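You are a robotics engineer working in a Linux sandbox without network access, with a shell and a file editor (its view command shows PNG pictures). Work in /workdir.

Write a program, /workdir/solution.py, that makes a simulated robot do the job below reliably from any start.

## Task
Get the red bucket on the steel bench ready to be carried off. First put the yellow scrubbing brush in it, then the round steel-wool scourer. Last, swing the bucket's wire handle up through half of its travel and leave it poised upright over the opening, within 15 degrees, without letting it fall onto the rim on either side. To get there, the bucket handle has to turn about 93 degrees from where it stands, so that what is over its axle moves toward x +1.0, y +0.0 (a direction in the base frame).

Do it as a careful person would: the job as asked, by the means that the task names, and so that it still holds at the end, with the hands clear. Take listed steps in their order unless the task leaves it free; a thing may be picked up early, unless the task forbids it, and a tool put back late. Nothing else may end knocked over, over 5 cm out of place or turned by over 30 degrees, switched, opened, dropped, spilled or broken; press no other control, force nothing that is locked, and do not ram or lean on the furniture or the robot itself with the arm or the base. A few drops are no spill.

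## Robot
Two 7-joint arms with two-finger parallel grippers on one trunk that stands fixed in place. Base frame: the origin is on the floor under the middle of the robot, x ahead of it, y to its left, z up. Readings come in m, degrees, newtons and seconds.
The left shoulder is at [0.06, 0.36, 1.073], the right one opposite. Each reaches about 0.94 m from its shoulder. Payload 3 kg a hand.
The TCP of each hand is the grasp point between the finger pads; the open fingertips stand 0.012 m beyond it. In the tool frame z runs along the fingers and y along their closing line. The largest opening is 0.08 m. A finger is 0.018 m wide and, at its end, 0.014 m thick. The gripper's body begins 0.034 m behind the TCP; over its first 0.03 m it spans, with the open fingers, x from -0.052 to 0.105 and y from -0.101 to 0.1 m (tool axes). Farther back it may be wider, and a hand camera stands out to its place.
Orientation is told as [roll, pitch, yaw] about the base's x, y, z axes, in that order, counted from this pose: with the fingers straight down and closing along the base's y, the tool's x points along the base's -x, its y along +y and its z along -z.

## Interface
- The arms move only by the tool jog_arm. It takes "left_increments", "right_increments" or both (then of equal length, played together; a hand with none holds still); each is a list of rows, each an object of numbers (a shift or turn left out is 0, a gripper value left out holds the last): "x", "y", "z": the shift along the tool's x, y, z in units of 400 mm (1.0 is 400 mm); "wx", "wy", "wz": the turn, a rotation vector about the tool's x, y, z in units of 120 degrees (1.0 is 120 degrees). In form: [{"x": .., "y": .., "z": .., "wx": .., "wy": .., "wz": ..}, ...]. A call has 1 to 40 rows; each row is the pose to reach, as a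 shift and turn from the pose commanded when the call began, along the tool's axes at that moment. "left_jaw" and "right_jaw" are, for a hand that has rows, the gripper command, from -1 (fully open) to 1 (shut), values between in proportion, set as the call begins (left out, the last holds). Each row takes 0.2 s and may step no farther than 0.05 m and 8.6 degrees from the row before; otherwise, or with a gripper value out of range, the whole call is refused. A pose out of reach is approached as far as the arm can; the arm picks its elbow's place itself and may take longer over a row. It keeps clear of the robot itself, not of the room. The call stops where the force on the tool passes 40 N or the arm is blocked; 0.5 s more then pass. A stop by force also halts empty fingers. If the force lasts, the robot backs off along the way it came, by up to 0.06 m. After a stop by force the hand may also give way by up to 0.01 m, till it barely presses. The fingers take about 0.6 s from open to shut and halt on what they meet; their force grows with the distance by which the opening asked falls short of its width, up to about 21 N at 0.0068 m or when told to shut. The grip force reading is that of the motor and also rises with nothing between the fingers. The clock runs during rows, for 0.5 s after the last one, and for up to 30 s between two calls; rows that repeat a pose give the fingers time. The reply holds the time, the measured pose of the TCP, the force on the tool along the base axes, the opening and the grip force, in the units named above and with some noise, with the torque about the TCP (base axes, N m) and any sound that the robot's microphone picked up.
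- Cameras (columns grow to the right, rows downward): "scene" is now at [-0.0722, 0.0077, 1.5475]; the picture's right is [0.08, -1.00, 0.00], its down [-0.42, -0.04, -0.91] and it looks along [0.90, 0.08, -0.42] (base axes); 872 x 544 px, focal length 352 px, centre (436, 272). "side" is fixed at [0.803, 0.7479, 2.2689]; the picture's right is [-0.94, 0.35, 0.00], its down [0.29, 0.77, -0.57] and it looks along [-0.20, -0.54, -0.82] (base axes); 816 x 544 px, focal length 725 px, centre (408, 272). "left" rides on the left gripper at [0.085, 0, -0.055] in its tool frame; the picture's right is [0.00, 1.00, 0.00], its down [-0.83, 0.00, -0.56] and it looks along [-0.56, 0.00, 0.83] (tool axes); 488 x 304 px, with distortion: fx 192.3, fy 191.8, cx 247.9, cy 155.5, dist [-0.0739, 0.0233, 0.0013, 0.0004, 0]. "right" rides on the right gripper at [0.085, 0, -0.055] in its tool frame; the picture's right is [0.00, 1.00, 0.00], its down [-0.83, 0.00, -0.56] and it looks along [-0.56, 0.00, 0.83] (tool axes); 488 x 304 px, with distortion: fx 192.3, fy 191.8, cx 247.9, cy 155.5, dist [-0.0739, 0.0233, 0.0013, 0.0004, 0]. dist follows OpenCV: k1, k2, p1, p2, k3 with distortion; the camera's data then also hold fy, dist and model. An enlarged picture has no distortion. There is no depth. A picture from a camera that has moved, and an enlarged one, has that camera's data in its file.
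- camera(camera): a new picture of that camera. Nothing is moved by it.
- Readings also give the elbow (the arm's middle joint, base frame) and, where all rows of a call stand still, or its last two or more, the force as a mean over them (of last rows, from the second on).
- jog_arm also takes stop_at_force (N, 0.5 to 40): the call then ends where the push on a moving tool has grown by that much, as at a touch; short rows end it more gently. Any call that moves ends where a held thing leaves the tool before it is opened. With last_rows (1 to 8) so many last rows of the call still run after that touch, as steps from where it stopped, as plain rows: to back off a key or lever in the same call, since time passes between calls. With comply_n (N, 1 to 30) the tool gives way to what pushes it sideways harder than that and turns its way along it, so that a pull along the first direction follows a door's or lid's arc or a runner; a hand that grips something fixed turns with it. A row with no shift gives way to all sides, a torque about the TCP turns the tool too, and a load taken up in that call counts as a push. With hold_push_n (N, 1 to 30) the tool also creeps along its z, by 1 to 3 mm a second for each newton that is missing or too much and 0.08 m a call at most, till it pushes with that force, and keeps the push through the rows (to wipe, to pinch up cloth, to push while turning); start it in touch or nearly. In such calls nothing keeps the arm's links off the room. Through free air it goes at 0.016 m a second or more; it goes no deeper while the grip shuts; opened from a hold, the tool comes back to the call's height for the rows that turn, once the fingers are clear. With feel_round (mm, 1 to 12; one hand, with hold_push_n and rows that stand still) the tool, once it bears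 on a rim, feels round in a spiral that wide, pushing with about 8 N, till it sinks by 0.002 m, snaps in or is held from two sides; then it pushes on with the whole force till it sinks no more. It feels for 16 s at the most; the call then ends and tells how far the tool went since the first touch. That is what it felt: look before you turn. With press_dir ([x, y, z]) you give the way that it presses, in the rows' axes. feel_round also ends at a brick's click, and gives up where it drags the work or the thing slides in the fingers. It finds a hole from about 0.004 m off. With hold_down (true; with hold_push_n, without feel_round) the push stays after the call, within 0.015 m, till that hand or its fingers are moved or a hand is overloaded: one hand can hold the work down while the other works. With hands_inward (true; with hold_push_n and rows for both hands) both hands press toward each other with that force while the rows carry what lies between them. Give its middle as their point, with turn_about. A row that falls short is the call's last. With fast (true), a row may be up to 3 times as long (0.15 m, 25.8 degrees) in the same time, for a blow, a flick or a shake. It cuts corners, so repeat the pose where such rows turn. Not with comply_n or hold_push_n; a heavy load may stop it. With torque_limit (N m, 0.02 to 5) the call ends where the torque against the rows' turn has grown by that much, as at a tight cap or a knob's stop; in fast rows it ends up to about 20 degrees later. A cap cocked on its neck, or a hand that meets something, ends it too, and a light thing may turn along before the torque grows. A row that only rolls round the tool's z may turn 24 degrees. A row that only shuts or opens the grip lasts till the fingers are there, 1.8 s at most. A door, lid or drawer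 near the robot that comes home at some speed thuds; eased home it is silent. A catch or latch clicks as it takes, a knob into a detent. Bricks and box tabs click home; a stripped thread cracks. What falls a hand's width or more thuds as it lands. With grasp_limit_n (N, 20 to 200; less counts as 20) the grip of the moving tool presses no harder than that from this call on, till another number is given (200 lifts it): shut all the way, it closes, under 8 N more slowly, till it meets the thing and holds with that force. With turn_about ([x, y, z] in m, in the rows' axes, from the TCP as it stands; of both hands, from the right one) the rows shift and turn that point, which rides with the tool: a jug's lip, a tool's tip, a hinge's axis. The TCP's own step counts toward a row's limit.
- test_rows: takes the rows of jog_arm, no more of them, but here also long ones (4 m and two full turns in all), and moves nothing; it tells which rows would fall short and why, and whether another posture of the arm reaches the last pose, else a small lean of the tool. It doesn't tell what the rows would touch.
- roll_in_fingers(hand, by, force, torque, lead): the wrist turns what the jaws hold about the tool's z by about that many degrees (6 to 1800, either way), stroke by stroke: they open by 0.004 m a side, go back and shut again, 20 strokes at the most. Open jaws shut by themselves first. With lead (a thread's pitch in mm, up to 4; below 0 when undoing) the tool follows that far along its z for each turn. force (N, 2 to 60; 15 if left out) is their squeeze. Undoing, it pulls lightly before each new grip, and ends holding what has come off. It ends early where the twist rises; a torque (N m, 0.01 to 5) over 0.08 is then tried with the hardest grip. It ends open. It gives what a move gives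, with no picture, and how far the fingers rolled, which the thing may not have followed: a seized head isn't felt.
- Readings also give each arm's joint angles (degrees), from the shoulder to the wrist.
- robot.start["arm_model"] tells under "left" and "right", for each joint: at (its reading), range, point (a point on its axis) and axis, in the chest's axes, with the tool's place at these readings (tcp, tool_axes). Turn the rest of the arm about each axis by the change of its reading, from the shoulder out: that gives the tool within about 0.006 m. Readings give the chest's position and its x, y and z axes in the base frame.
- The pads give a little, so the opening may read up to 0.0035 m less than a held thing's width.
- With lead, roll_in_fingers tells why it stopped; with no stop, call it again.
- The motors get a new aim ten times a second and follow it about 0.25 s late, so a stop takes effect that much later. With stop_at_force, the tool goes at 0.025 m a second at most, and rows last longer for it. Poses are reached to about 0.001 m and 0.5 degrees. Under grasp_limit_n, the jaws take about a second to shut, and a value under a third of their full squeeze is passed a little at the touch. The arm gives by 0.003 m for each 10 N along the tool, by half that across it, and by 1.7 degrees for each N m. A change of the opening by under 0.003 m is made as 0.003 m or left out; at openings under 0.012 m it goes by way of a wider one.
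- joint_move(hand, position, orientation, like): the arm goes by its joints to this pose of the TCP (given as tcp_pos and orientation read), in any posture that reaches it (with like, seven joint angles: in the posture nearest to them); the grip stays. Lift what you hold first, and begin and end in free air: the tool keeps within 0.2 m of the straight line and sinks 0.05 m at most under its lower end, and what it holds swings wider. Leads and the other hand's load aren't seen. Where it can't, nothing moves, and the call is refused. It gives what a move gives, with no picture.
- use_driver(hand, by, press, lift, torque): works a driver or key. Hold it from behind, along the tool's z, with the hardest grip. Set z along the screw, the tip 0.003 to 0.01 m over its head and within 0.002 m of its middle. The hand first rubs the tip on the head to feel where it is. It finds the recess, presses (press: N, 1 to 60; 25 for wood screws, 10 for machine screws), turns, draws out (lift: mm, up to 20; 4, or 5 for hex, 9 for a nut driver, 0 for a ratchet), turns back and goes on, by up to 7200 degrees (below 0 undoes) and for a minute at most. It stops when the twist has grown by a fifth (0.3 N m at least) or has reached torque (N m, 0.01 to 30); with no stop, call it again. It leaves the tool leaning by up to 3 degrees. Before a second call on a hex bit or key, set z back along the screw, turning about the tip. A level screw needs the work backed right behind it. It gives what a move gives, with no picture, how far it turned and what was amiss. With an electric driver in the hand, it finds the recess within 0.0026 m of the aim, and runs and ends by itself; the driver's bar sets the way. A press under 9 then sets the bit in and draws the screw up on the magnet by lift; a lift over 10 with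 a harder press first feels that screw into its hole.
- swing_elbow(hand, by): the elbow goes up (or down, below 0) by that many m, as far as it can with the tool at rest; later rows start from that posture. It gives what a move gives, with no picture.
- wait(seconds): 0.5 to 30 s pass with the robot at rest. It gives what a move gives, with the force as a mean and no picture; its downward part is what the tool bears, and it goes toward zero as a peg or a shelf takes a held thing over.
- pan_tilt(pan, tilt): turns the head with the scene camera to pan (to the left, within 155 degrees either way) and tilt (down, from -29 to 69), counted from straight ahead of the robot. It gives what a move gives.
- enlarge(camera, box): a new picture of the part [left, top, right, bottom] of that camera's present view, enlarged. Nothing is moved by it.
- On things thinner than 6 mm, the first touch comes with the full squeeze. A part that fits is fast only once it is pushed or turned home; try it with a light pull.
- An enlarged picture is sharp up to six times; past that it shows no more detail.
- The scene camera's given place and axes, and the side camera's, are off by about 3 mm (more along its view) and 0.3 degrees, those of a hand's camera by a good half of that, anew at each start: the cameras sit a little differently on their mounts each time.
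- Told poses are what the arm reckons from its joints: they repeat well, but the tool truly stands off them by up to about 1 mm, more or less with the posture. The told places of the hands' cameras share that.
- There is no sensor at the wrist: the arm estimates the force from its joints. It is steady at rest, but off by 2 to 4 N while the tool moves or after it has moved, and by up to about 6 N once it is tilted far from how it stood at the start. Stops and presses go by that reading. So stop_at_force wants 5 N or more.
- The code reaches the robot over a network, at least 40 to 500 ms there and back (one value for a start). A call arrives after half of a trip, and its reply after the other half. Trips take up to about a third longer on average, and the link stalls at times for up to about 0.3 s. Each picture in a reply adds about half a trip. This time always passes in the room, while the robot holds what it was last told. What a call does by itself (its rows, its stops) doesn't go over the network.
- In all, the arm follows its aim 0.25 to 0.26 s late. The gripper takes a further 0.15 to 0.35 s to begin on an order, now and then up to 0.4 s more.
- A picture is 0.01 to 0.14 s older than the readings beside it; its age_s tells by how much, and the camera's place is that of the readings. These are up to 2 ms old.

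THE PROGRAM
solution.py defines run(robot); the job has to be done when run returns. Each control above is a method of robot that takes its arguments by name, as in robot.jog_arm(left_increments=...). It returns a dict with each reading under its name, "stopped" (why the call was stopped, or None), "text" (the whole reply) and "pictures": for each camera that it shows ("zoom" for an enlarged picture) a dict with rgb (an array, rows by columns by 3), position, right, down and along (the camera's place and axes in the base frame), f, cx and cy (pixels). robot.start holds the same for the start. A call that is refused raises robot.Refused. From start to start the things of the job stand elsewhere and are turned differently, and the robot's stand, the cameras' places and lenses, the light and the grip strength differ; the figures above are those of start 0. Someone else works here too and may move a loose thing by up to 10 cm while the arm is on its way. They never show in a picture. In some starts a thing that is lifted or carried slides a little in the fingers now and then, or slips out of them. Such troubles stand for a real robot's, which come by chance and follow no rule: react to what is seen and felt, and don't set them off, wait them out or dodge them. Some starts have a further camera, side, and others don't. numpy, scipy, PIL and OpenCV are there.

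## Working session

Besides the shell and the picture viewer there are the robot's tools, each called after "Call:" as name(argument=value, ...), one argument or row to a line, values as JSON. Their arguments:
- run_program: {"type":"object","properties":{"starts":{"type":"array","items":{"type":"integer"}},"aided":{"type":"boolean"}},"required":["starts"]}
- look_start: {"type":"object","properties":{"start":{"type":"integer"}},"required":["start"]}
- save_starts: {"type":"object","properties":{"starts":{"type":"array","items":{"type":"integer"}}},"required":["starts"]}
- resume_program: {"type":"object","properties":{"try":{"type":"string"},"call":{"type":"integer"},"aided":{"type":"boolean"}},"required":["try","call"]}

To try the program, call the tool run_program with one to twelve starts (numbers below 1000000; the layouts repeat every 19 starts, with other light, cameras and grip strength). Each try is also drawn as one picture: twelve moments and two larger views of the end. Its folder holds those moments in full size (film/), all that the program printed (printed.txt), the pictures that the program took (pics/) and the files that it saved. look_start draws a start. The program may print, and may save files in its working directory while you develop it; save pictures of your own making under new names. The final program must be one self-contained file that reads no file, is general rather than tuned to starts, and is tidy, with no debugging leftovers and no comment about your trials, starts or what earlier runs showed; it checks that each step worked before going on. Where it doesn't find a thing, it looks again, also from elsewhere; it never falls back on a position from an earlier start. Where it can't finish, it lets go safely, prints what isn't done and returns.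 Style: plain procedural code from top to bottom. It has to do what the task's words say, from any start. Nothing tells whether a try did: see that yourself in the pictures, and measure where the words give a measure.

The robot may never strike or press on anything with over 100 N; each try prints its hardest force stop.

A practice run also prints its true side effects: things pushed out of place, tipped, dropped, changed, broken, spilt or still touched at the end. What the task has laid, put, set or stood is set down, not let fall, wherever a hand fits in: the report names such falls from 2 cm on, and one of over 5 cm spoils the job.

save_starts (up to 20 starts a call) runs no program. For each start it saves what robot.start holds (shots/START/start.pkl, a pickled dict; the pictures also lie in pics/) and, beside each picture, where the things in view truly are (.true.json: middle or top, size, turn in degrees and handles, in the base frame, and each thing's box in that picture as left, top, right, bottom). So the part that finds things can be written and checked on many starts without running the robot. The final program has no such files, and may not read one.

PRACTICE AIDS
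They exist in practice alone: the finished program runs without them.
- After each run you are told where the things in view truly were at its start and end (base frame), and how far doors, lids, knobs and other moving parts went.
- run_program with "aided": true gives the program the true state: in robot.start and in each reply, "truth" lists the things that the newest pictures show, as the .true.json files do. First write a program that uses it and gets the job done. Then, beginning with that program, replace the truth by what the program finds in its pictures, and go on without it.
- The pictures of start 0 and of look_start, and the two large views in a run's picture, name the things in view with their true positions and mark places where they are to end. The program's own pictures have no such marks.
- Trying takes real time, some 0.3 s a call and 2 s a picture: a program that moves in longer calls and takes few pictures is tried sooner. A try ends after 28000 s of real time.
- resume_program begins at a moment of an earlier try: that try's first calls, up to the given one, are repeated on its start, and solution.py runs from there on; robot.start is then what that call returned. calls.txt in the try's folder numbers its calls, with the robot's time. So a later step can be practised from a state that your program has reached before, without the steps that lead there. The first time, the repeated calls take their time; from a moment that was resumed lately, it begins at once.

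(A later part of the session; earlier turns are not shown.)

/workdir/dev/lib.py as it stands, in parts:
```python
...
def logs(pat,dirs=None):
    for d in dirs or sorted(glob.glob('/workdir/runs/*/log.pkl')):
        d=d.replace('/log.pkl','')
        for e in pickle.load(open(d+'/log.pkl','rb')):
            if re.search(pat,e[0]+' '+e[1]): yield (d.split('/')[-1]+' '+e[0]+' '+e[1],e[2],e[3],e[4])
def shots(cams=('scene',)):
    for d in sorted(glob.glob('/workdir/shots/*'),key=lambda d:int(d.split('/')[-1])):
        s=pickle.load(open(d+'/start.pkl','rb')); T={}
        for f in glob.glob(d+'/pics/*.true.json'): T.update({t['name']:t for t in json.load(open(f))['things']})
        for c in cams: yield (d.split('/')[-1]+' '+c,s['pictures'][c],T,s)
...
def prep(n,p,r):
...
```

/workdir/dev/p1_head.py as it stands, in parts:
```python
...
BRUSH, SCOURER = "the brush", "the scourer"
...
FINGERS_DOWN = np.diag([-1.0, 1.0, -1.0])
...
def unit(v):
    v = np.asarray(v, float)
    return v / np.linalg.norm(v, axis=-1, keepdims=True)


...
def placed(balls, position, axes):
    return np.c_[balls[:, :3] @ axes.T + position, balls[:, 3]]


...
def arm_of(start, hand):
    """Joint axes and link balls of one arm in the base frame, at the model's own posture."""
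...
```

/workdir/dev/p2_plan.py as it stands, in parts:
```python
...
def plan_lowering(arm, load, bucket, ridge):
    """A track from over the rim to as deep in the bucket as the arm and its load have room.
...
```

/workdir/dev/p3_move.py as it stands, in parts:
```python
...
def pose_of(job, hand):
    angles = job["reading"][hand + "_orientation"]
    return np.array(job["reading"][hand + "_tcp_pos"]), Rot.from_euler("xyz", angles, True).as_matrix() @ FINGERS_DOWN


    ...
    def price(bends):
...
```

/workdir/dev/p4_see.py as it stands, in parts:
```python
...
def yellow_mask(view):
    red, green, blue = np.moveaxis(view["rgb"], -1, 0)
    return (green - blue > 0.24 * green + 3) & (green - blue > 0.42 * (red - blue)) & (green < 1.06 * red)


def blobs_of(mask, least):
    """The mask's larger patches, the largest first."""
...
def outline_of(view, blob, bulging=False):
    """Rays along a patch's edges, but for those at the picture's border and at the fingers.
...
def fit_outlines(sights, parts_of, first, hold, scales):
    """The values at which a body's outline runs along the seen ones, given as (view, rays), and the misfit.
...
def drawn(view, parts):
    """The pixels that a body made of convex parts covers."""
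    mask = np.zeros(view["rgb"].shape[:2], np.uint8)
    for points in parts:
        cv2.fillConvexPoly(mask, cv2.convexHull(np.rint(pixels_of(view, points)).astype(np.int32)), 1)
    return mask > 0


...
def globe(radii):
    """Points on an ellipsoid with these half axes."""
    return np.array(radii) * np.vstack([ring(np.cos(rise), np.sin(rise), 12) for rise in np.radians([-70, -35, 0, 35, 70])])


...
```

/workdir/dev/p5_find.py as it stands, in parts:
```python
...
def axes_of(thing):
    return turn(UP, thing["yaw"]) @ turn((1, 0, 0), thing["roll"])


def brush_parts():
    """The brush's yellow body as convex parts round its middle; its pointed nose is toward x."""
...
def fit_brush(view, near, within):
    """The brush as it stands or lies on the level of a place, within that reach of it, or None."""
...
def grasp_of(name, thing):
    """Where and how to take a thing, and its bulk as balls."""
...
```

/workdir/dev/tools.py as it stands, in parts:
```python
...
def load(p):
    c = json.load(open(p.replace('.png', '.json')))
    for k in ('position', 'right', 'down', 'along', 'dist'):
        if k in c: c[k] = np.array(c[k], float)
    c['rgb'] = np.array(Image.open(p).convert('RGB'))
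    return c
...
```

View /workdir/viz/a.png

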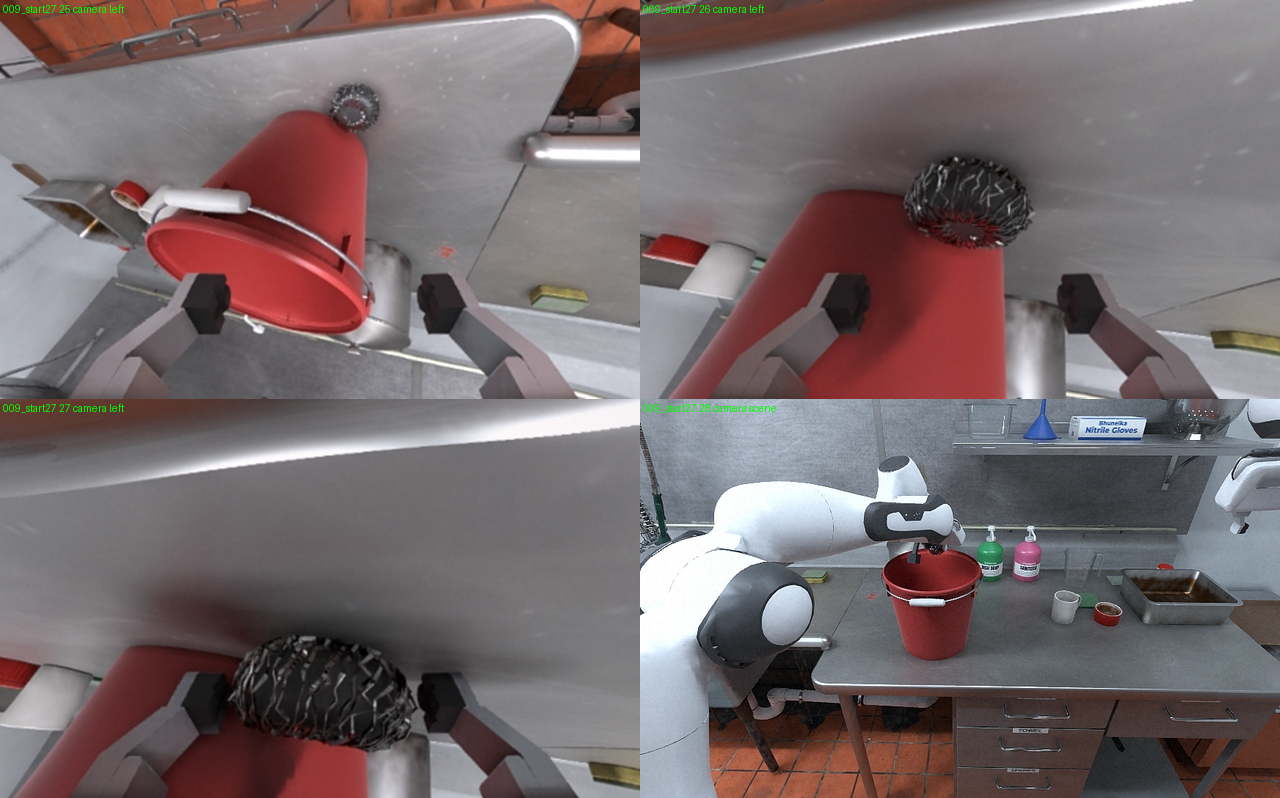

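```bash
cd /workdir; nproc; cat > /tmp/t1.py <<'E'
exec(open('/workdir/dev/lib.py').read())
from multiprocessing import Pool
S=list(shots())
def one(k):
    n,p,T,s=S[k]
    foot=np.r_[T['bucket']['centre'][:2],0.855]
    b={'foot':foot,'facing':np.pi,'bail':np.radians(93)}
    out=[n,foot[:2]]
    for hand in('left','right'):
        arm=arm_of(s,hand)
        for name in (BRUSH,SCOURER):
            th={'middle':np.zeros(3),'yaw':0.0,'roll':0.0}
            g=grasp_of(name,th); load=placed(g['balls']-np.r_[g['point'],0],0,FINGERS_DOWN.T)
            t=plan_lowering(arm,load,b,np.zeros((0,3)))
            L=placed(load,t['positions'][-1],t['axes'][-1])
            out.append('%s %s drop %.3f f%.3f q4 %.0f'%(hand[0],name[4:7],(L[:,2]-L[:,3]).min()-0.859,t['fault'],np.degrees(t['q'][-1,3])))
    return out
with Pool(4) as P:
    for o in P.map(one,range(19)): print(*o,sep=' | ')
print(np.degrees(arm_of(S[0][3],'left')['limits']))
E
OMP_NUM_THREADS=1 python /tmp/t1.py
```

```text
2
0 scene | [0.705 0.099] | l bru drop 0.035 f0.000 q4 87 | l sco drop 0.077 f0.000 q4 83 | r bru drop 0.049 f0.000 q4 44 | r sco drop 0.088 f0.000 q4 48
1 scene | [ 0.855 -0.051] | l bru drop 0.126 f0.000 q4 40 | l sco drop 0.192 f0.000 q4 41 | r bru drop 0.075 f0.000 q4 41 | r sco drop 0.150 f0.000 q4 42
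2 scene | [0.755 0.099] | l bru drop 0.039 f0.000 q4 72 | l sco drop 0.076 f0.000 q4 61 | r bru drop 0.053 f0.000 q4 41 | r sco drop 0.142 f0.000 q4 41
3 scene | [0.655 0.049] | l bru drop 0.024 f0.000 q4 93 | l sco drop 0.076 f0.000 q4 89 | r bru drop 0.016 f0.000 q4 76 | r sco drop 0.085 f0.000 q4 75
4 scene | [ 0.755 -0.001] | l bru drop 0.037 f0.000 q4 50 | l sco drop 0.107 f0.000 q4 45 | r bru drop 0.041 f0.000 q4 48 | r sco drop 0.101 f0.000 q4 48
5 scene | [0.705 0.149] | l bru drop 0.037 f0.000 q4 92 | l sco drop 0.075 f0.000 q4 87 | r bru drop 0.047 f0.000 q4 41 | r sco drop 0.125 f0.000 q4 43
6 scene | [0.805 0.099] | l bru drop 0.078 f0.000 q4 65 | l sco drop 0.098 f0.000 q4 43 | r bru drop 0.107 f0.000 q4 41 | r sco drop 0.180 f0.000 q4 40
7 scene | [0.655 0.049] | l bru drop 0.019 f0.000 q4 96 | l sco drop 0.075 f0.000 q4 89 | r bru drop 0.016 f0.000 q4 76 | r sco drop 0.084 f0.000 q4 76
8 scene | [0.755 0.1  ] | l bru drop 0.034 f0.000 q4 74 | l sco drop 0.075 f0.000 q4 58 | r bru drop 0.053 f0.000 q4 42 | r sco drop 0.133 f0.000 q4 40
9 scene | [0.655 0.049] | l bru drop 0.024 f0.000 q4 92 | l sco drop 0.076 f0.000 q4 89 | r bru drop 0.016 f0.000 q4 76 | r sco drop 0.076 f0.000 q4 73
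10 scene | [0.805 0.149] | l bru drop 0.038 f0.000 q4 56 | l sco drop 0.085 f0.000 q4 46 | r bru drop 0.123 f0.000 q4 41 | r sco drop 0.220 f0.000 q4 40
11 scene | [0.805 0.099] | l bru drop 0.055 f0.000 q4 51 | l sco drop 0.084 f0.000 q4 44 | r bru drop 0.092 f0.000 q4 40 | r sco drop 0.179 f0.000 q4 41
12 scene | [ 0.805 -0.001] | l bru drop 0.166 f0.000 q4 40 | l sco drop 0.128 f0.000 q4 41 | r bru drop 0.050 f0.000 q4 41 | r sco drop 0.126 f0.000 q4 41
13 scene | [0.755 0.099] | l bru drop 0.026 f0.000 q4 66 | l sco drop 0.075 f0.000 q4 58 | r bru drop 0.053 f0.000 q4 44 | r sco drop 0.142 f0.000 q4 40
14 scene | [0.655 0.049] | l bru drop 0.025 f0.000 q4 93 | l sco drop 0.075 f0.000 q4 88 | r bru drop 0.034 f0.000 q4 80 | r sco drop 0.076 f0.000 q4 71
15 scene | [ 0.705 -0.001] | l bru drop 0.019 f0.000 q4 66 | l sco drop 0.083 f0.000 q4 67 | r bru drop 0.017 f0.000 q4 71 | r sco drop 0.075 f0.000 q4 55
16 scene | [0.755 0.049] | l bru drop 0.020 f0.000 q4 55 | l sco drop 0.082 f0.000 q4 58 | r bru drop 0.061 f0.000 q4 51 | r sco drop 0.113 f0.000 q4 50
17 scene | [ 0.655 -0.001] | l bru drop 0.035 f0.000 q4 87 | l sco drop 0.079 f0.000 q4 84 | r bru drop 0.037 f0.000 q4 89 | r sco drop 0.076 f0.000 q4 80
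18 scene | [0.705 0.049] | l bru drop 0.036 f0.000 q4 82 | l sco drop 0.079 f0.000 q4 76 | r bru drop 0.020 f0.000 q4 53 | r sco drop 0.085 f0.000 q4 65
[[-164.  164.]
 [ -99.   99.]
 [-164.  164.]
 [   6.  174.]
 [-164.  164.]
 [ -33.  179.]
 [-209.  119.]]
```

```bash
cd /workdir; cat > /tmp/t2.py <<'E'
exec(open('/workdir/dev/lib.py').read())
from multiprocessing import Pool
S=list(shots())
old=search
def mk(N,G,top):
  def de(price, low, high):
    random = np.random.default_rng(0)
    values = random.uniform(low, high, (1200, len(low)))
    prices = price(values)
    keep = np.argsort(prices)[:N]
    values, prices = values[keep], prices[keep]
    for _ in range(G):
        lead = values[np.argsort(prices)[random.integers(0, top, N)]]
        step = lead - values + random.permutation(values) - random.permutation(values)
        varied = np.clip(values + random.uniform(0.3, 0.9, (N, 1)) * step * (random.random(values.shape) < 0.9), low, high)
        new = price(varied)
        values[new < prices], prices = varied[new < prices], np.minimum(new, prices)
    return values[[np.argmin(prices)]]
  return de
M={'old':old,'de80x60':mk(80,60,12),'de60x120':mk(60,120,12),'de120x80':mk(120,80,12)}
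def one(a):
    global search
    k,hand,name=a
    n,p,T,s=S[k]
    foot=np.r_[T['bucket']['centre'][:2],0.855]
    b={'foot':foot,'facing':np.pi,'bail':np.radians(93)}
    out=[n,hand,name]
    arm=arm_of(s,hand)
    th={'middle':np.zeros(3),'yaw':0.0,'roll':0.0}
    g=grasp_of(name,th); load=placed(g['balls']-np.r_[g['point'],0],0,FINGERS_DOWN.T)
    for m,f in M.items():
        search=f; t0=time.time()
        t=plan_lowering(arm,load,b,np.zeros((0,3)))
        L=placed(load,t['positions'][-1],t['axes'][-1])
        out.append('%s p%.3f drop %.3f %.0fs'%(m,t['price'],(L[:,2]-L[:,3]).min()-0.859,time.time()-t0))
    return out
with Pool(2) as P:
    for o in P.map(one,[(k,h,n) for k in (1,2,3,6,10,12) for h,n in (('right',BRUSH),('left',SCOURER))]): print(*o,sep=' | ')
E
OMP_NUM_THREADS=1 python /tmp/t2.py
```

```text
1 scene | right | the brush | old p0.153 drop 0.075 2s | de80x60 p0.141 drop 0.069 2s | de60x120 p0.125 drop 0.059 3s | de120x80 p0.126 drop 0.060 4s
1 scene | left | the scourer | old p0.243 drop 0.192 2s | de80x60 p0.242 drop 0.194 2s | de60x120 p0.235 drop 0.188 3s | de120x80 p0.237 drop 0.189 3s
2 scene | right | the brush | old p0.124 drop 0.053 2s | de80x60 p0.114 drop 0.054 2s | de60x120 p0.103 drop 0.048 3s | de120x80 p0.106 drop 0.049 4s
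2 scene | left | the scourer | old p0.107 drop 0.076 2s | de80x60 p0.101 drop 0.077 2s | de60x120 p0.097 drop 0.071 3s | de120x80 p0.097 drop 0.072 3s
3 scene | right | the brush | old p0.059 drop 0.016 2s | de80x60 p0.059 drop 0.015 2s | de60x120 p0.057 drop 0.014 3s | de120x80 p0.058 drop 0.015 4s
3 scene | left | the scourer | old p0.100 drop 0.076 2s | de80x60 p0.101 drop 0.076 2s | de60x120 p0.103 drop 0.076 4s | de120x80 p0.097 drop 0.073 4s
6 scene | right | the brush | old p0.194 drop 0.107 2s | de80x60 p0.176 drop 0.096 2s | de60x120 p0.170 drop 0.091 3s | de120x80 p0.178 drop 0.096 4s
6 scene | left | the scourer | old p0.124 drop 0.098 2s | de80x60 p0.126 drop 0.091 2s | de60x120 p0.106 drop 0.077 4s | de120x80 p0.107 drop 0.076 4s
10 scene | right | the brush | old p0.217 drop 0.123 2s | de80x60 p0.218 drop 0.126 3s | de60x120 p0.208 drop 0.116 4s | de120x80 p0.213 drop 0.122 5s
10 scene | left | the scourer | old p0.116 drop 0.085 2s | de80x60 p0.111 drop 0.081 3s | de60x120 p0.104 drop 0.076 4s | de120x80 p0.106 drop 0.080 4s
12 scene | right | the brush | old p0.118 drop 0.050 2s | de80x60 p0.104 drop 0.049 3s | de60x120 p0.097 drop 0.046 4s | de120x80 p0.105 drop 0.049 5s
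12 scene | left | the scourer | old p0.167 drop 0.128 2s | de80x60 p0.154 drop 0.115 3s | de60x120 p0.137 drop 0.105 4s | de120x80 p0.138 drop 0.106 4s
```

```bash
cd /workdir; sed -n 52,62p runs/009_start27/calls.txt | cut -c1-200; cat > solution.py <<'E'
def run(robot):
    r = robot.jog_arm(left_increments=[{}]*6, left_jaw=1.0, comply_n=6)
    print(r['text'])
    print([t for t in r.get('truth',[]) if 'scourer' in t['name']])
    r = robot.wait(seconds=1)
    print(r['text'])
    robot.camera(camera='left')
    r = robot.jog_arm(left_increments=[{'z':-0.05},{'z':-0.1}])
    print(r['text'])
    r=robot.camera(camera='left')
    print([t for t in r.get('truth',[]) if 'scourer' in t['name']])
E
```

```text
52 113.8 s joint_move
53 114.0 s camera
54 114.6 s camera
55 125.8 s jog_arm
56 126.0 s camera
57 129.2 s jog_arm
58 129.4 s camera
59 132.3 s jog_arm
60 136.2 s jog_arm
61 140.8 s joint_move
62 141.0 s camera
```

Call:
resume_program(
  try="009_start27",
  call=58,
  aided=true,
)

```text
start 27: the program ran to its end; ended at 135 s after 5 calls; force stops 0; side effects: steel scourer is still touched; picture: runs/010_start27/film.png
truly, at the start (base frame, m): scrubbing brush middle [0.688, -0.366, 0.897], turned 64.0 degrees; bucket middle [0.755, 0.1, 0.987], turned -90.0 degrees; steel scourer middle [0.645, 0.193, 0.872], turned 105.0 degrees; bucket handle middle [0.623, 0.1, 1.093], turned to 93.0 degrees (shut 93.0, open -93.0)
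truly, at the end (base frame, m): scrubbing brush middle [0.766, 0.117, 0.901], turned -157.0 degrees; bucket middle [0.755, 0.1, 0.987], turned -90.0 degrees; steel scourer middle [0.632, 0.2, 0.905], turned 116.0 degrees; bucket handle middle [0.623, 0.1, 1.093], turned to 93.0 degrees (shut 93.0, open -93.0); carrot end middle [0.985, 0.025, 0.863], turned -10.0 degrees
truly, parts that move: bucket handle turns from 93 (shut) to -93 (open) degrees: 93 at the start, 93 to 93 on the way, 93 at the end; utensil drawer slides from 0 (shut) to 400 (open) mm: 0 at the start, 0 to 0 on the way, 0 at the end; cutlery drawer slides from 0 (shut) to 400 (open) mm: 0 at the start, 0 to 0 on the way, 0 at the end
-2.9, 13.7]
left_elbow: [0.2581, 0.3619, 1.3329]
right_tcp_pos: [0.4622, -0.506, 1.3533]
right_orientation: [-3.3, -9.4, 0.2]
right_ft_force: [0.0, -1.1, -0.3]
right_mean force: [-0.19, -0.94, -0.19]
right_ft_torque: [0.23, -0.18, -0.13]
right_width: 0.0799
right_finger_force: 0.1
right_joint angles: [-19.9, -25.0, -0.1, 105.0, 0.1, 89.9, -19.9]
right_elbow: [0.0051, -0.34, 1.3939]
left joints allow a turn about the tool's z of: [270.0, -170.0]
chest position: [0.0003, 0.0001, 1.0731]
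chest axes: [[1.0, 0.0, 0.0], [0.0, 1.0, -0.0001], [0.0, 0.0001, 1.0]]
head pan, tilt: [0.9, 32.0]
[{'name': 'steel scourer', 'centre': [0.645, 0.193, 0.874], 'size': [0.074, 0.074, 0.035], 'yaw': 106.0, 'tilt': 3, 'foot_top_z': [0.854, 0.894]}]
time_s: 133.6
left_tcp_pos: [0.6379, 0.1962, 0.8868]
left_orientation: [-10.6, -27.4, -6.3]
left_ft_force: [-0.2, 0.5, 10.2]
left_mean force: [-0.56, 0.35, 9.97]
left_ft_torque: [-0.15, -0.36, -0.11]
left_width: 0.0357
left_finger_force: 34.3
left_joint angles: [-10.9, 22.8, 23.4, 134.1, -13.5, -3.1, 13.4]
left_elbow: [0.2549, 0.3638, 1.335]
right_tcp_pos: [0.4619, -0.5061, 1.3535]
right_orientation: [-3.3, -9.5, 0.2]
right_ft_force: [-0.6, -0.2, 0.5]
right_mean force: [-0.27, -0.48, 0.52]
right_ft_torque: [0.1, -0.18, -0.11]
right_width: 0.0799
right_finger_force: 0.1
right_joint angles: [-19.9, -25.0, -0.1, 105.0, 0.1, 89.9, -19.9]
right_elbow: [0.0051, -0.34, 1.3939]
chest position: [-0.0, -0.0, 1.0731]
chest axes: [[1.0, 0.0, 0.0003], [0.0, 1.0, 0.0], [-0.0003, 0.0, 1.0]]
head pan, tilt: [0.9, 32.0]
time_s: 135.0
left_tcp_pos: [0.6205, 0.2047, 0.9146]
left_orientation: [-10.2, -26.8, -6.5]
left_ft_force: [2.5, -1.1, -2.9]
left_ft_torque: [0.26, -0.2, 0.04]
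left_width: 0.0357
left_finger_force: 35.1
left_joint angles: [-19.9, 17.1, 32.4, 138.1, -11.3, 0.1, 11.4]
left_elbow: [0.2249, 0.3732, 1.3549]
right_tcp_pos: [0.4625, -0.5061, 1.3532]
right_orientation: [-3.3, -9.4, 0.2]
right_ft_force: [-0.1, -1.1, -0.4]
right_ft_torque: [0.05, -0.03, -0.06]
right_width: 0.0799
right_finger_force: 0.0
right_joint angles: [-19.9, -25.0, -0.1, 105.0, 0.1, 89.9, -19.9]
right_elbow: [0.0051, -0.34, 1.3939]
left joints allow a turn about the tool's z of: [260.0, -160.0]
chest position: [0.0005, -0.0, 1.0731]
chest axes: [[1.0, 0.0, -0.0002], [0.0, 1.0, 0.0], [0.0002, 0.0, 1.0]]
head pan, tilt: [0.9, 32.0]
[{'name': 'steel scourer', 'centre': [0.632, 0.2, 0.905], 'size': [0.074, 0.074, 0.035], 'yaw': 116.0, 'tilt': 7, 'foot_top_z': [0.881, 0.929]}]
```

```bash
cd /workdir; cat > /tmp/t3.py <<'E'
exec(open('/workdir/dev/lib.py').read())
parts=brush_parts()
def free_fit(views,th):
    def parts_at(values):
        axes = axes_of({"yaw": values[3] / 0.08, "roll": th['roll']})
        return [points @ axes.T + values[:3] for points in parts]
    sights=[(v,outline_of(v,blobs_of(yellow_mask(v)&drawn(v,[th['middle']+globe(0.1)]),40)[0])) for v in views]
    return fit_outlines(sights,parts_at,np.r_[th['middle'],0.08*th['yaw']],np.array([0,0,0,0]),(0.004,0.002))
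for d in sorted(glob.glob('/workdir/runs/00[89]*')):
    txt=open(d+'/out.txt').read(); L=pickle.load(open(d+'/log.pkl','rb'))
    seg=txt[:txt.index('pick_up ->')]
    ids=[int(x) for x in re.findall(r'recognise the brush \(<view (\d+)>\)',seg)][-3:]
    z=float(re.findall(r'recognise the brush \(<view \d+>\) \[.*?, .*?, (.*?)\]',seg)[-1])
    out=[d[-10:],'est %.1f'%((z-0.855)*1e3)]; V=[]
    for i in ids:
        e=L[i]; v=prep(e[0]+' '+e[1],e[2],e[4]); T=e[3]['scrubbing brush']; V.append(v)
        th=fit_brush(v,np.r_[T['centre'][:2],z],0.16)
        f,m=free_fit([v],th)
        out.append('%s -> %s m%.2f'%(np.round((th['middle']-T['centre'])*1e3),np.round((f[:3]-T['centre'])*1e3,0),m))
    f,m=free_fit(V[:2],th); out.append('both %s'%np.round((f[:3]-T['centre'])*1e3,0))
    print(*out,sep=' | ')
E
OMP_NUM_THREADS=1 python /tmp/t3.py
```

```text
08_start11 | est 1.8 | [ 0. -0.  1.] -> [ 2.  2. -5.] m0.17 | [-1. -0.  1.] -> [-2. -1.  1.] m0.28 | [-2. -0.  1.] -> [-2. -1. -0.] m0.21 | both [-0. -0. -0.]
08_start12 | est 0.9 | [0. 3. 0.] -> [-0.  2. -5.] m0.16 | [0. 5. 1.] -> [0. 5. 1.] m0.09 | [-0.  5.  1.] -> [-0.  5.  1.] m0.19 | both [0. 4. 0.]
08_start13 | est 1.0 | [2. 0. 1.] -> [ 3.  0. -0.] m0.18 | [ 1. -1.  2.] -> [ 1. -2.  3.] m0.21 | [ 1. -2.  1.] -> [ 1. -2.  1.] m0.19 | both [ 1. -1.  3.]
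008_start4 | est -0.2 | [-3.  2.  0.] -> [-3.  2.  5.] m0.23 | [-3.  2.  0.] -> [-3.  2.  1.] m0.18 | [-3.  1. -1.] -> [-3.  1. -1.] m0.22 | both [-3.  2.  1.]
008_start5 | est -5.6 | [ 4. -3. -5.] -> [ 3. -3. -1.] m0.21 | [ 2. -3. -4.] -> [ 2. -3. -2.] m0.19 | [ 3. -3. -6.] -> [ 1. -3. -3.] m0.24 | both [ 2. -3. -1.]
008_start9 | est -0.9 | [ 0.  2. -1.] -> [ 1.  2. -4.] m0.22 | [-1. -1. -0.] -> [-1. -1.  1.] m0.17 | [-0. -1. -1.] -> [-1. -1. -1.] m0.24 | both [-1. -0.  1.]
09_start14 | est 4.4 | [-1.  4.  4.] -> [-1.  4.  1.] m0.26 | [-3.  5.  4.] -> [-3.  5.  4.] m0.10 | [-4.  5.  3.] -> [-4.  5.  3.] m0.14 | both [-3.  5.  4.]
09_start15 | est -2.0 | [ 2.  2. -2.] -> [1. 2. 3.] m0.25 | [ 0.  3. -1.] -> [-0.  3.  1.] m0.23 | [-0.  3. -1.] -> [-0.  3. -0.] m0.20 | both [1. 3. 2.]
09_start16 | est 0.0 | [ 3. -2.  0.] -> [ 2. -2.  3.] m0.24 | [ 0. -1.  1.] -> [-0. -1.  2.] m0.25 | [-1. -1.  0.] -> [-1. -0.  2.] m0.22 | both [ 1. -1.  3.]
09_start17 | est -0.7 | [ 1. -0. -1.] -> [ 2.  1. -9.] m0.13 | [-2. -1. -1.] -> [-2. -1. -0.] m0.24 | [-3. -1. -1.] -> [-3. -1. -1.] m0.17 | both [-0. -0. -3.]
09_start18 | est 0.2 | [-2.  3.  0.] -> [-2.  3.  0.] m0.19 | [-3.  3.  1.] -> [-3.  3.  1.] m0.13 | [-4.  4. -0.] -> [-4.  4. -0.] m0.15 | both [-3.  3.  1.]
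09_start19 | est -3.6 | [ 3. -0. -4.] -> [ 3.  0. -7.] m0.14 | [ 1. -2. -4.] -> [ 1. -2. -4.] m0.24 | [ 0. -2. -4.] -> [ 0. -2. -5.] m0.24 | both [ 2. -1. -5.]
09_start20 | est 0.2 | [-2. -1.  0.] -> [-3. -1.  2.] m0.14 | [-3. -2.  1.] -> [-3. -2.  2.] m0.22 | [-3. -2. -0.] -> [-3. -2. -0.] m0.25 | both [-3. -2.  1.]
09_start22 | est 2.3 | [-2. -2.  2.] -> [-1. -2. -1.] m0.20 | [-2. -2.  1.] -> [-2. -2. -1.] m0.15 | [-2. -2.  1.] -> [-2. -2. -1.] m0.21 | both [-2. -2. -1.]
09_start25 | est 0.1 | [ 1.  2. -0.] -> [ 1.  2. -2.] m0.18 | [-1.  2. -0.] -> [-1.  2. -1.] m0.19 | [-1.  2. -1.] -> [-1.  2. -2.] m0.23 | both [-0.  2.  0.]
09_start26 | est 3.8 | [-0.  1.  3.] -> [-0.  1. -0.] m0.22 | [-2. -0.  3.] -> [-2. -1.  0.] m0.20 | [-2. -0.  1.] -> [-2. -1. -1.] m0.18 | both [-1. -0.  1.]
09_start27 | est 2.0 | [-2.  3.  1.] -> [-1.  4. -5.] m0.11 | [-3.  1.  1.] -> [-3.  1.  0.] m0.23 | [-3.  1.  1.] -> [-2.  1. -1.] m0.24 | both [-2.  1. -0.]
09_start29 | est 3.4 | [ 0. -0.  3.] -> [ 0. -0.  3.] m0.21 | [-2. -1.  3.] -> [-2. -1.  2.] m0.20 | [-2. -0.  2.] -> [-2. -1.  1.] m0.15 | both [-1. -1.  3.]
```

```bash
cd /workdir; cat > /tmp/t4.py <<'E'
exec(open('/workdir/dev/lib.py').read())
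for d in sorted(glob.glob('/workdir/runs/00[89]*')):
    txt=open(d+'/out.txt').read(); L=pickle.load(open(d+'/log.pkl','rb'))
    seg=txt[txt.index('stow... the scourer'):]; seg=seg[:seg.index('pick_up ->')]
    R=re.findall(r'recognise the scourer \(<view (\d+)>\) \[.*?, .*?, (.*?)\].*middle (\[.*?\])',seg)[-3:]
    out=[d[-10:],'est %.1f'%((float(R[0][1])-0.855)*1e3)]
    for i,z,m in R:
        e=L[int(i)]; T=e[3]['steel scourer']; h=e[1]
        pos,ax=pose_of({'reading':e[4]},h); err=np.array(eval(m))-T['centre']; ray=unit(np.array(T['centre'])-e[2]['position'])
        lv=unit(ray[:2]); 
        out.append('elev %.0f along %.1f across %.1f'%(np.degrees(np.arcsin(-ray[2])),err[:2]@lv*1e3,(err[1]*lv[0]-err[0]*lv[1])*1e3))
    out.append('tcp-c in tool %s ori %s'%(np.round((pos-T['centre'])@ax*1e3),e[4][h+'_orientation']))
    print(*out,sep=' | ')
E
OMP_NUM_THREADS=1 python /tmp/t4.py
```

```text
08_start11 | est 1.8 | elev 77 along 2.4 across -1.2 | elev 58 along 1.8 across -1.3 | elev 39 along -0.6 across -2.2 | tcp-c in tool [-2. -1. -8.] ori [0.0, 1.8, -23.8]
08_start12 | est 0.9 | elev 73 along -4.0 across -1.4 | elev 55 along -1.5 across -1.8 | elev 37 along -2.7 across -0.3 | tcp-c in tool [ 1. -3. -6.] ori [-0.2, 1.7, -6.0]
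08_start13 | est 1.0 | elev 70 along 0.4 across 1.6 | elev 52 along 2.4 across 0.2 | elev 34 along -1.6 across 0.6 | tcp-c in tool [-3.  0. -7.] ori [-1.4, -3.5, -37.3]
008_start4 | est -0.2 | elev 83 along 0.4 across -1.8 | elev 85 along -1.7 across 0.5 | elev 64 along -5.8 across 0.5 | tcp-c in tool [ 5.  0. -3.] ori [0.1, 31.5, 84.3]
008_start5 | est -5.5 | elev 77 along -0.1 across -0.4 | elev 56 along 3.0 across -1.0 | elev 36 along -1.3 across -0.3 | tcp-c in tool [-3. -1. -0.] ori [0.2, 1.5, 7.7]
008_start9 | est -0.9 | elev 76 along -1.1 across -0.3 | elev 56 along 0.8 across -0.5 | elev 37 along -1.0 across -2.8 | tcp-c in tool [-1. -1. -5.] ori [0.0, 1.8, -5.1]
09_start14 | est 4.4 | elev 76 along -0.3 across -2.0 | elev 56 along -1.4 across -0.7 | elev 38 along -3.6 across -0.2 | tcp-c in tool [  1.  -1. -10.] ori [0.1, 1.0, -52.4]
09_start15 | est -2.0 | elev 60 along 2.4 across -3.2 | elev 47 along 1.2 across -2.8 | elev 25 along -4.8 across -1.9 | tcp-c in tool [-1. -3. -3.] ori [1.3, -10.3, -74.4]
09_start16 | est 0.0 | elev 74 along 1.1 across -2.6 | elev 55 along 0.5 across -3.0 | elev 35 along -2.8 across -3.6 | tcp-c in tool [-1. -3. -6.] ori [-1.7, -1.0, -47.9]
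09_start17 | est -0.7 | elev 76 along -3.5 across -1.1 | elev 55 along -2.0 across -0.1 | elev 36 along -3.6 across 0.7 | tcp-c in tool [ 2.  1. -5.] ori [0.2, 1.8, -3.6]
09_start18 | est 0.2 | elev 75 along -3.5 across -2.9 | elev 55 along -3.3 across -1.1 | elev 35 along -5.8 across -0.7 | tcp-c in tool [ 3. -2. -5.] ori [-0.3, 1.6, -1.8]
09_start19 | est -3.6 | elev 75 along 2.6 across 1.5 | elev 56 along 1.7 across 1.0 | elev 37 along -2.2 across 0.7 | tcp-c in tool [-3.  1. -2.] ori [0.3, 1.7, -23.1]
09_start20 | est 0.2 | elev 77 along -1.6 across -0.1 | elev 55 along -0.6 across -0.7 | elev 37 along -4.3 across -2.4 | tcp-c in tool [ 0. -1. -6.] ori [-0.3, 1.6, -11.0]
09_start22 | est 2.3 | elev 89 along 0.7 across 0.5 | elev 72 along -0.0 across -0.8 | elev 56 along -2.3 across 0.5 | tcp-c in tool [ 3. -1. -8.] ori [-0.2, 20.6, 96.0]
09_start25 | est 0.1 | elev 87 along 4.8 across 2.9 | elev 75 along 3.0 across 1.2 | elev 62 along 0.6 across 1.1 | tcp-c in tool [-1.  2. -6.] ori [0.6, 26.0, -179.7]
09_start26 | est 3.7 | elev 60 along -1.1 across -2.4 | elev 36 along -6.9 across -1.2 | elev 15 along -18.4 across -0.3 | tcp-c in tool [  2.  -1. -11.] ori [8.1, -21.9, -66.6]
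09_start27 | est 1.9 | elev 61 along 1.3 across 0.5 | elev 28 along -4.1 across 0.8 | elev 9 along -15.0 across 1.0 | tcp-c in tool [  4.   1. -10.] ori [-10.1, -26.7, -6.6]
09_start29 | est 3.4 | elev 85 along 2.6 across 0.5 | elev 77 along 0.1 across 0.3 | elev 60 along -2.1 across 1.3 | tcp-c in tool [ 4.  1. -8.] ori [2.3, 24.3, -177.2]
```

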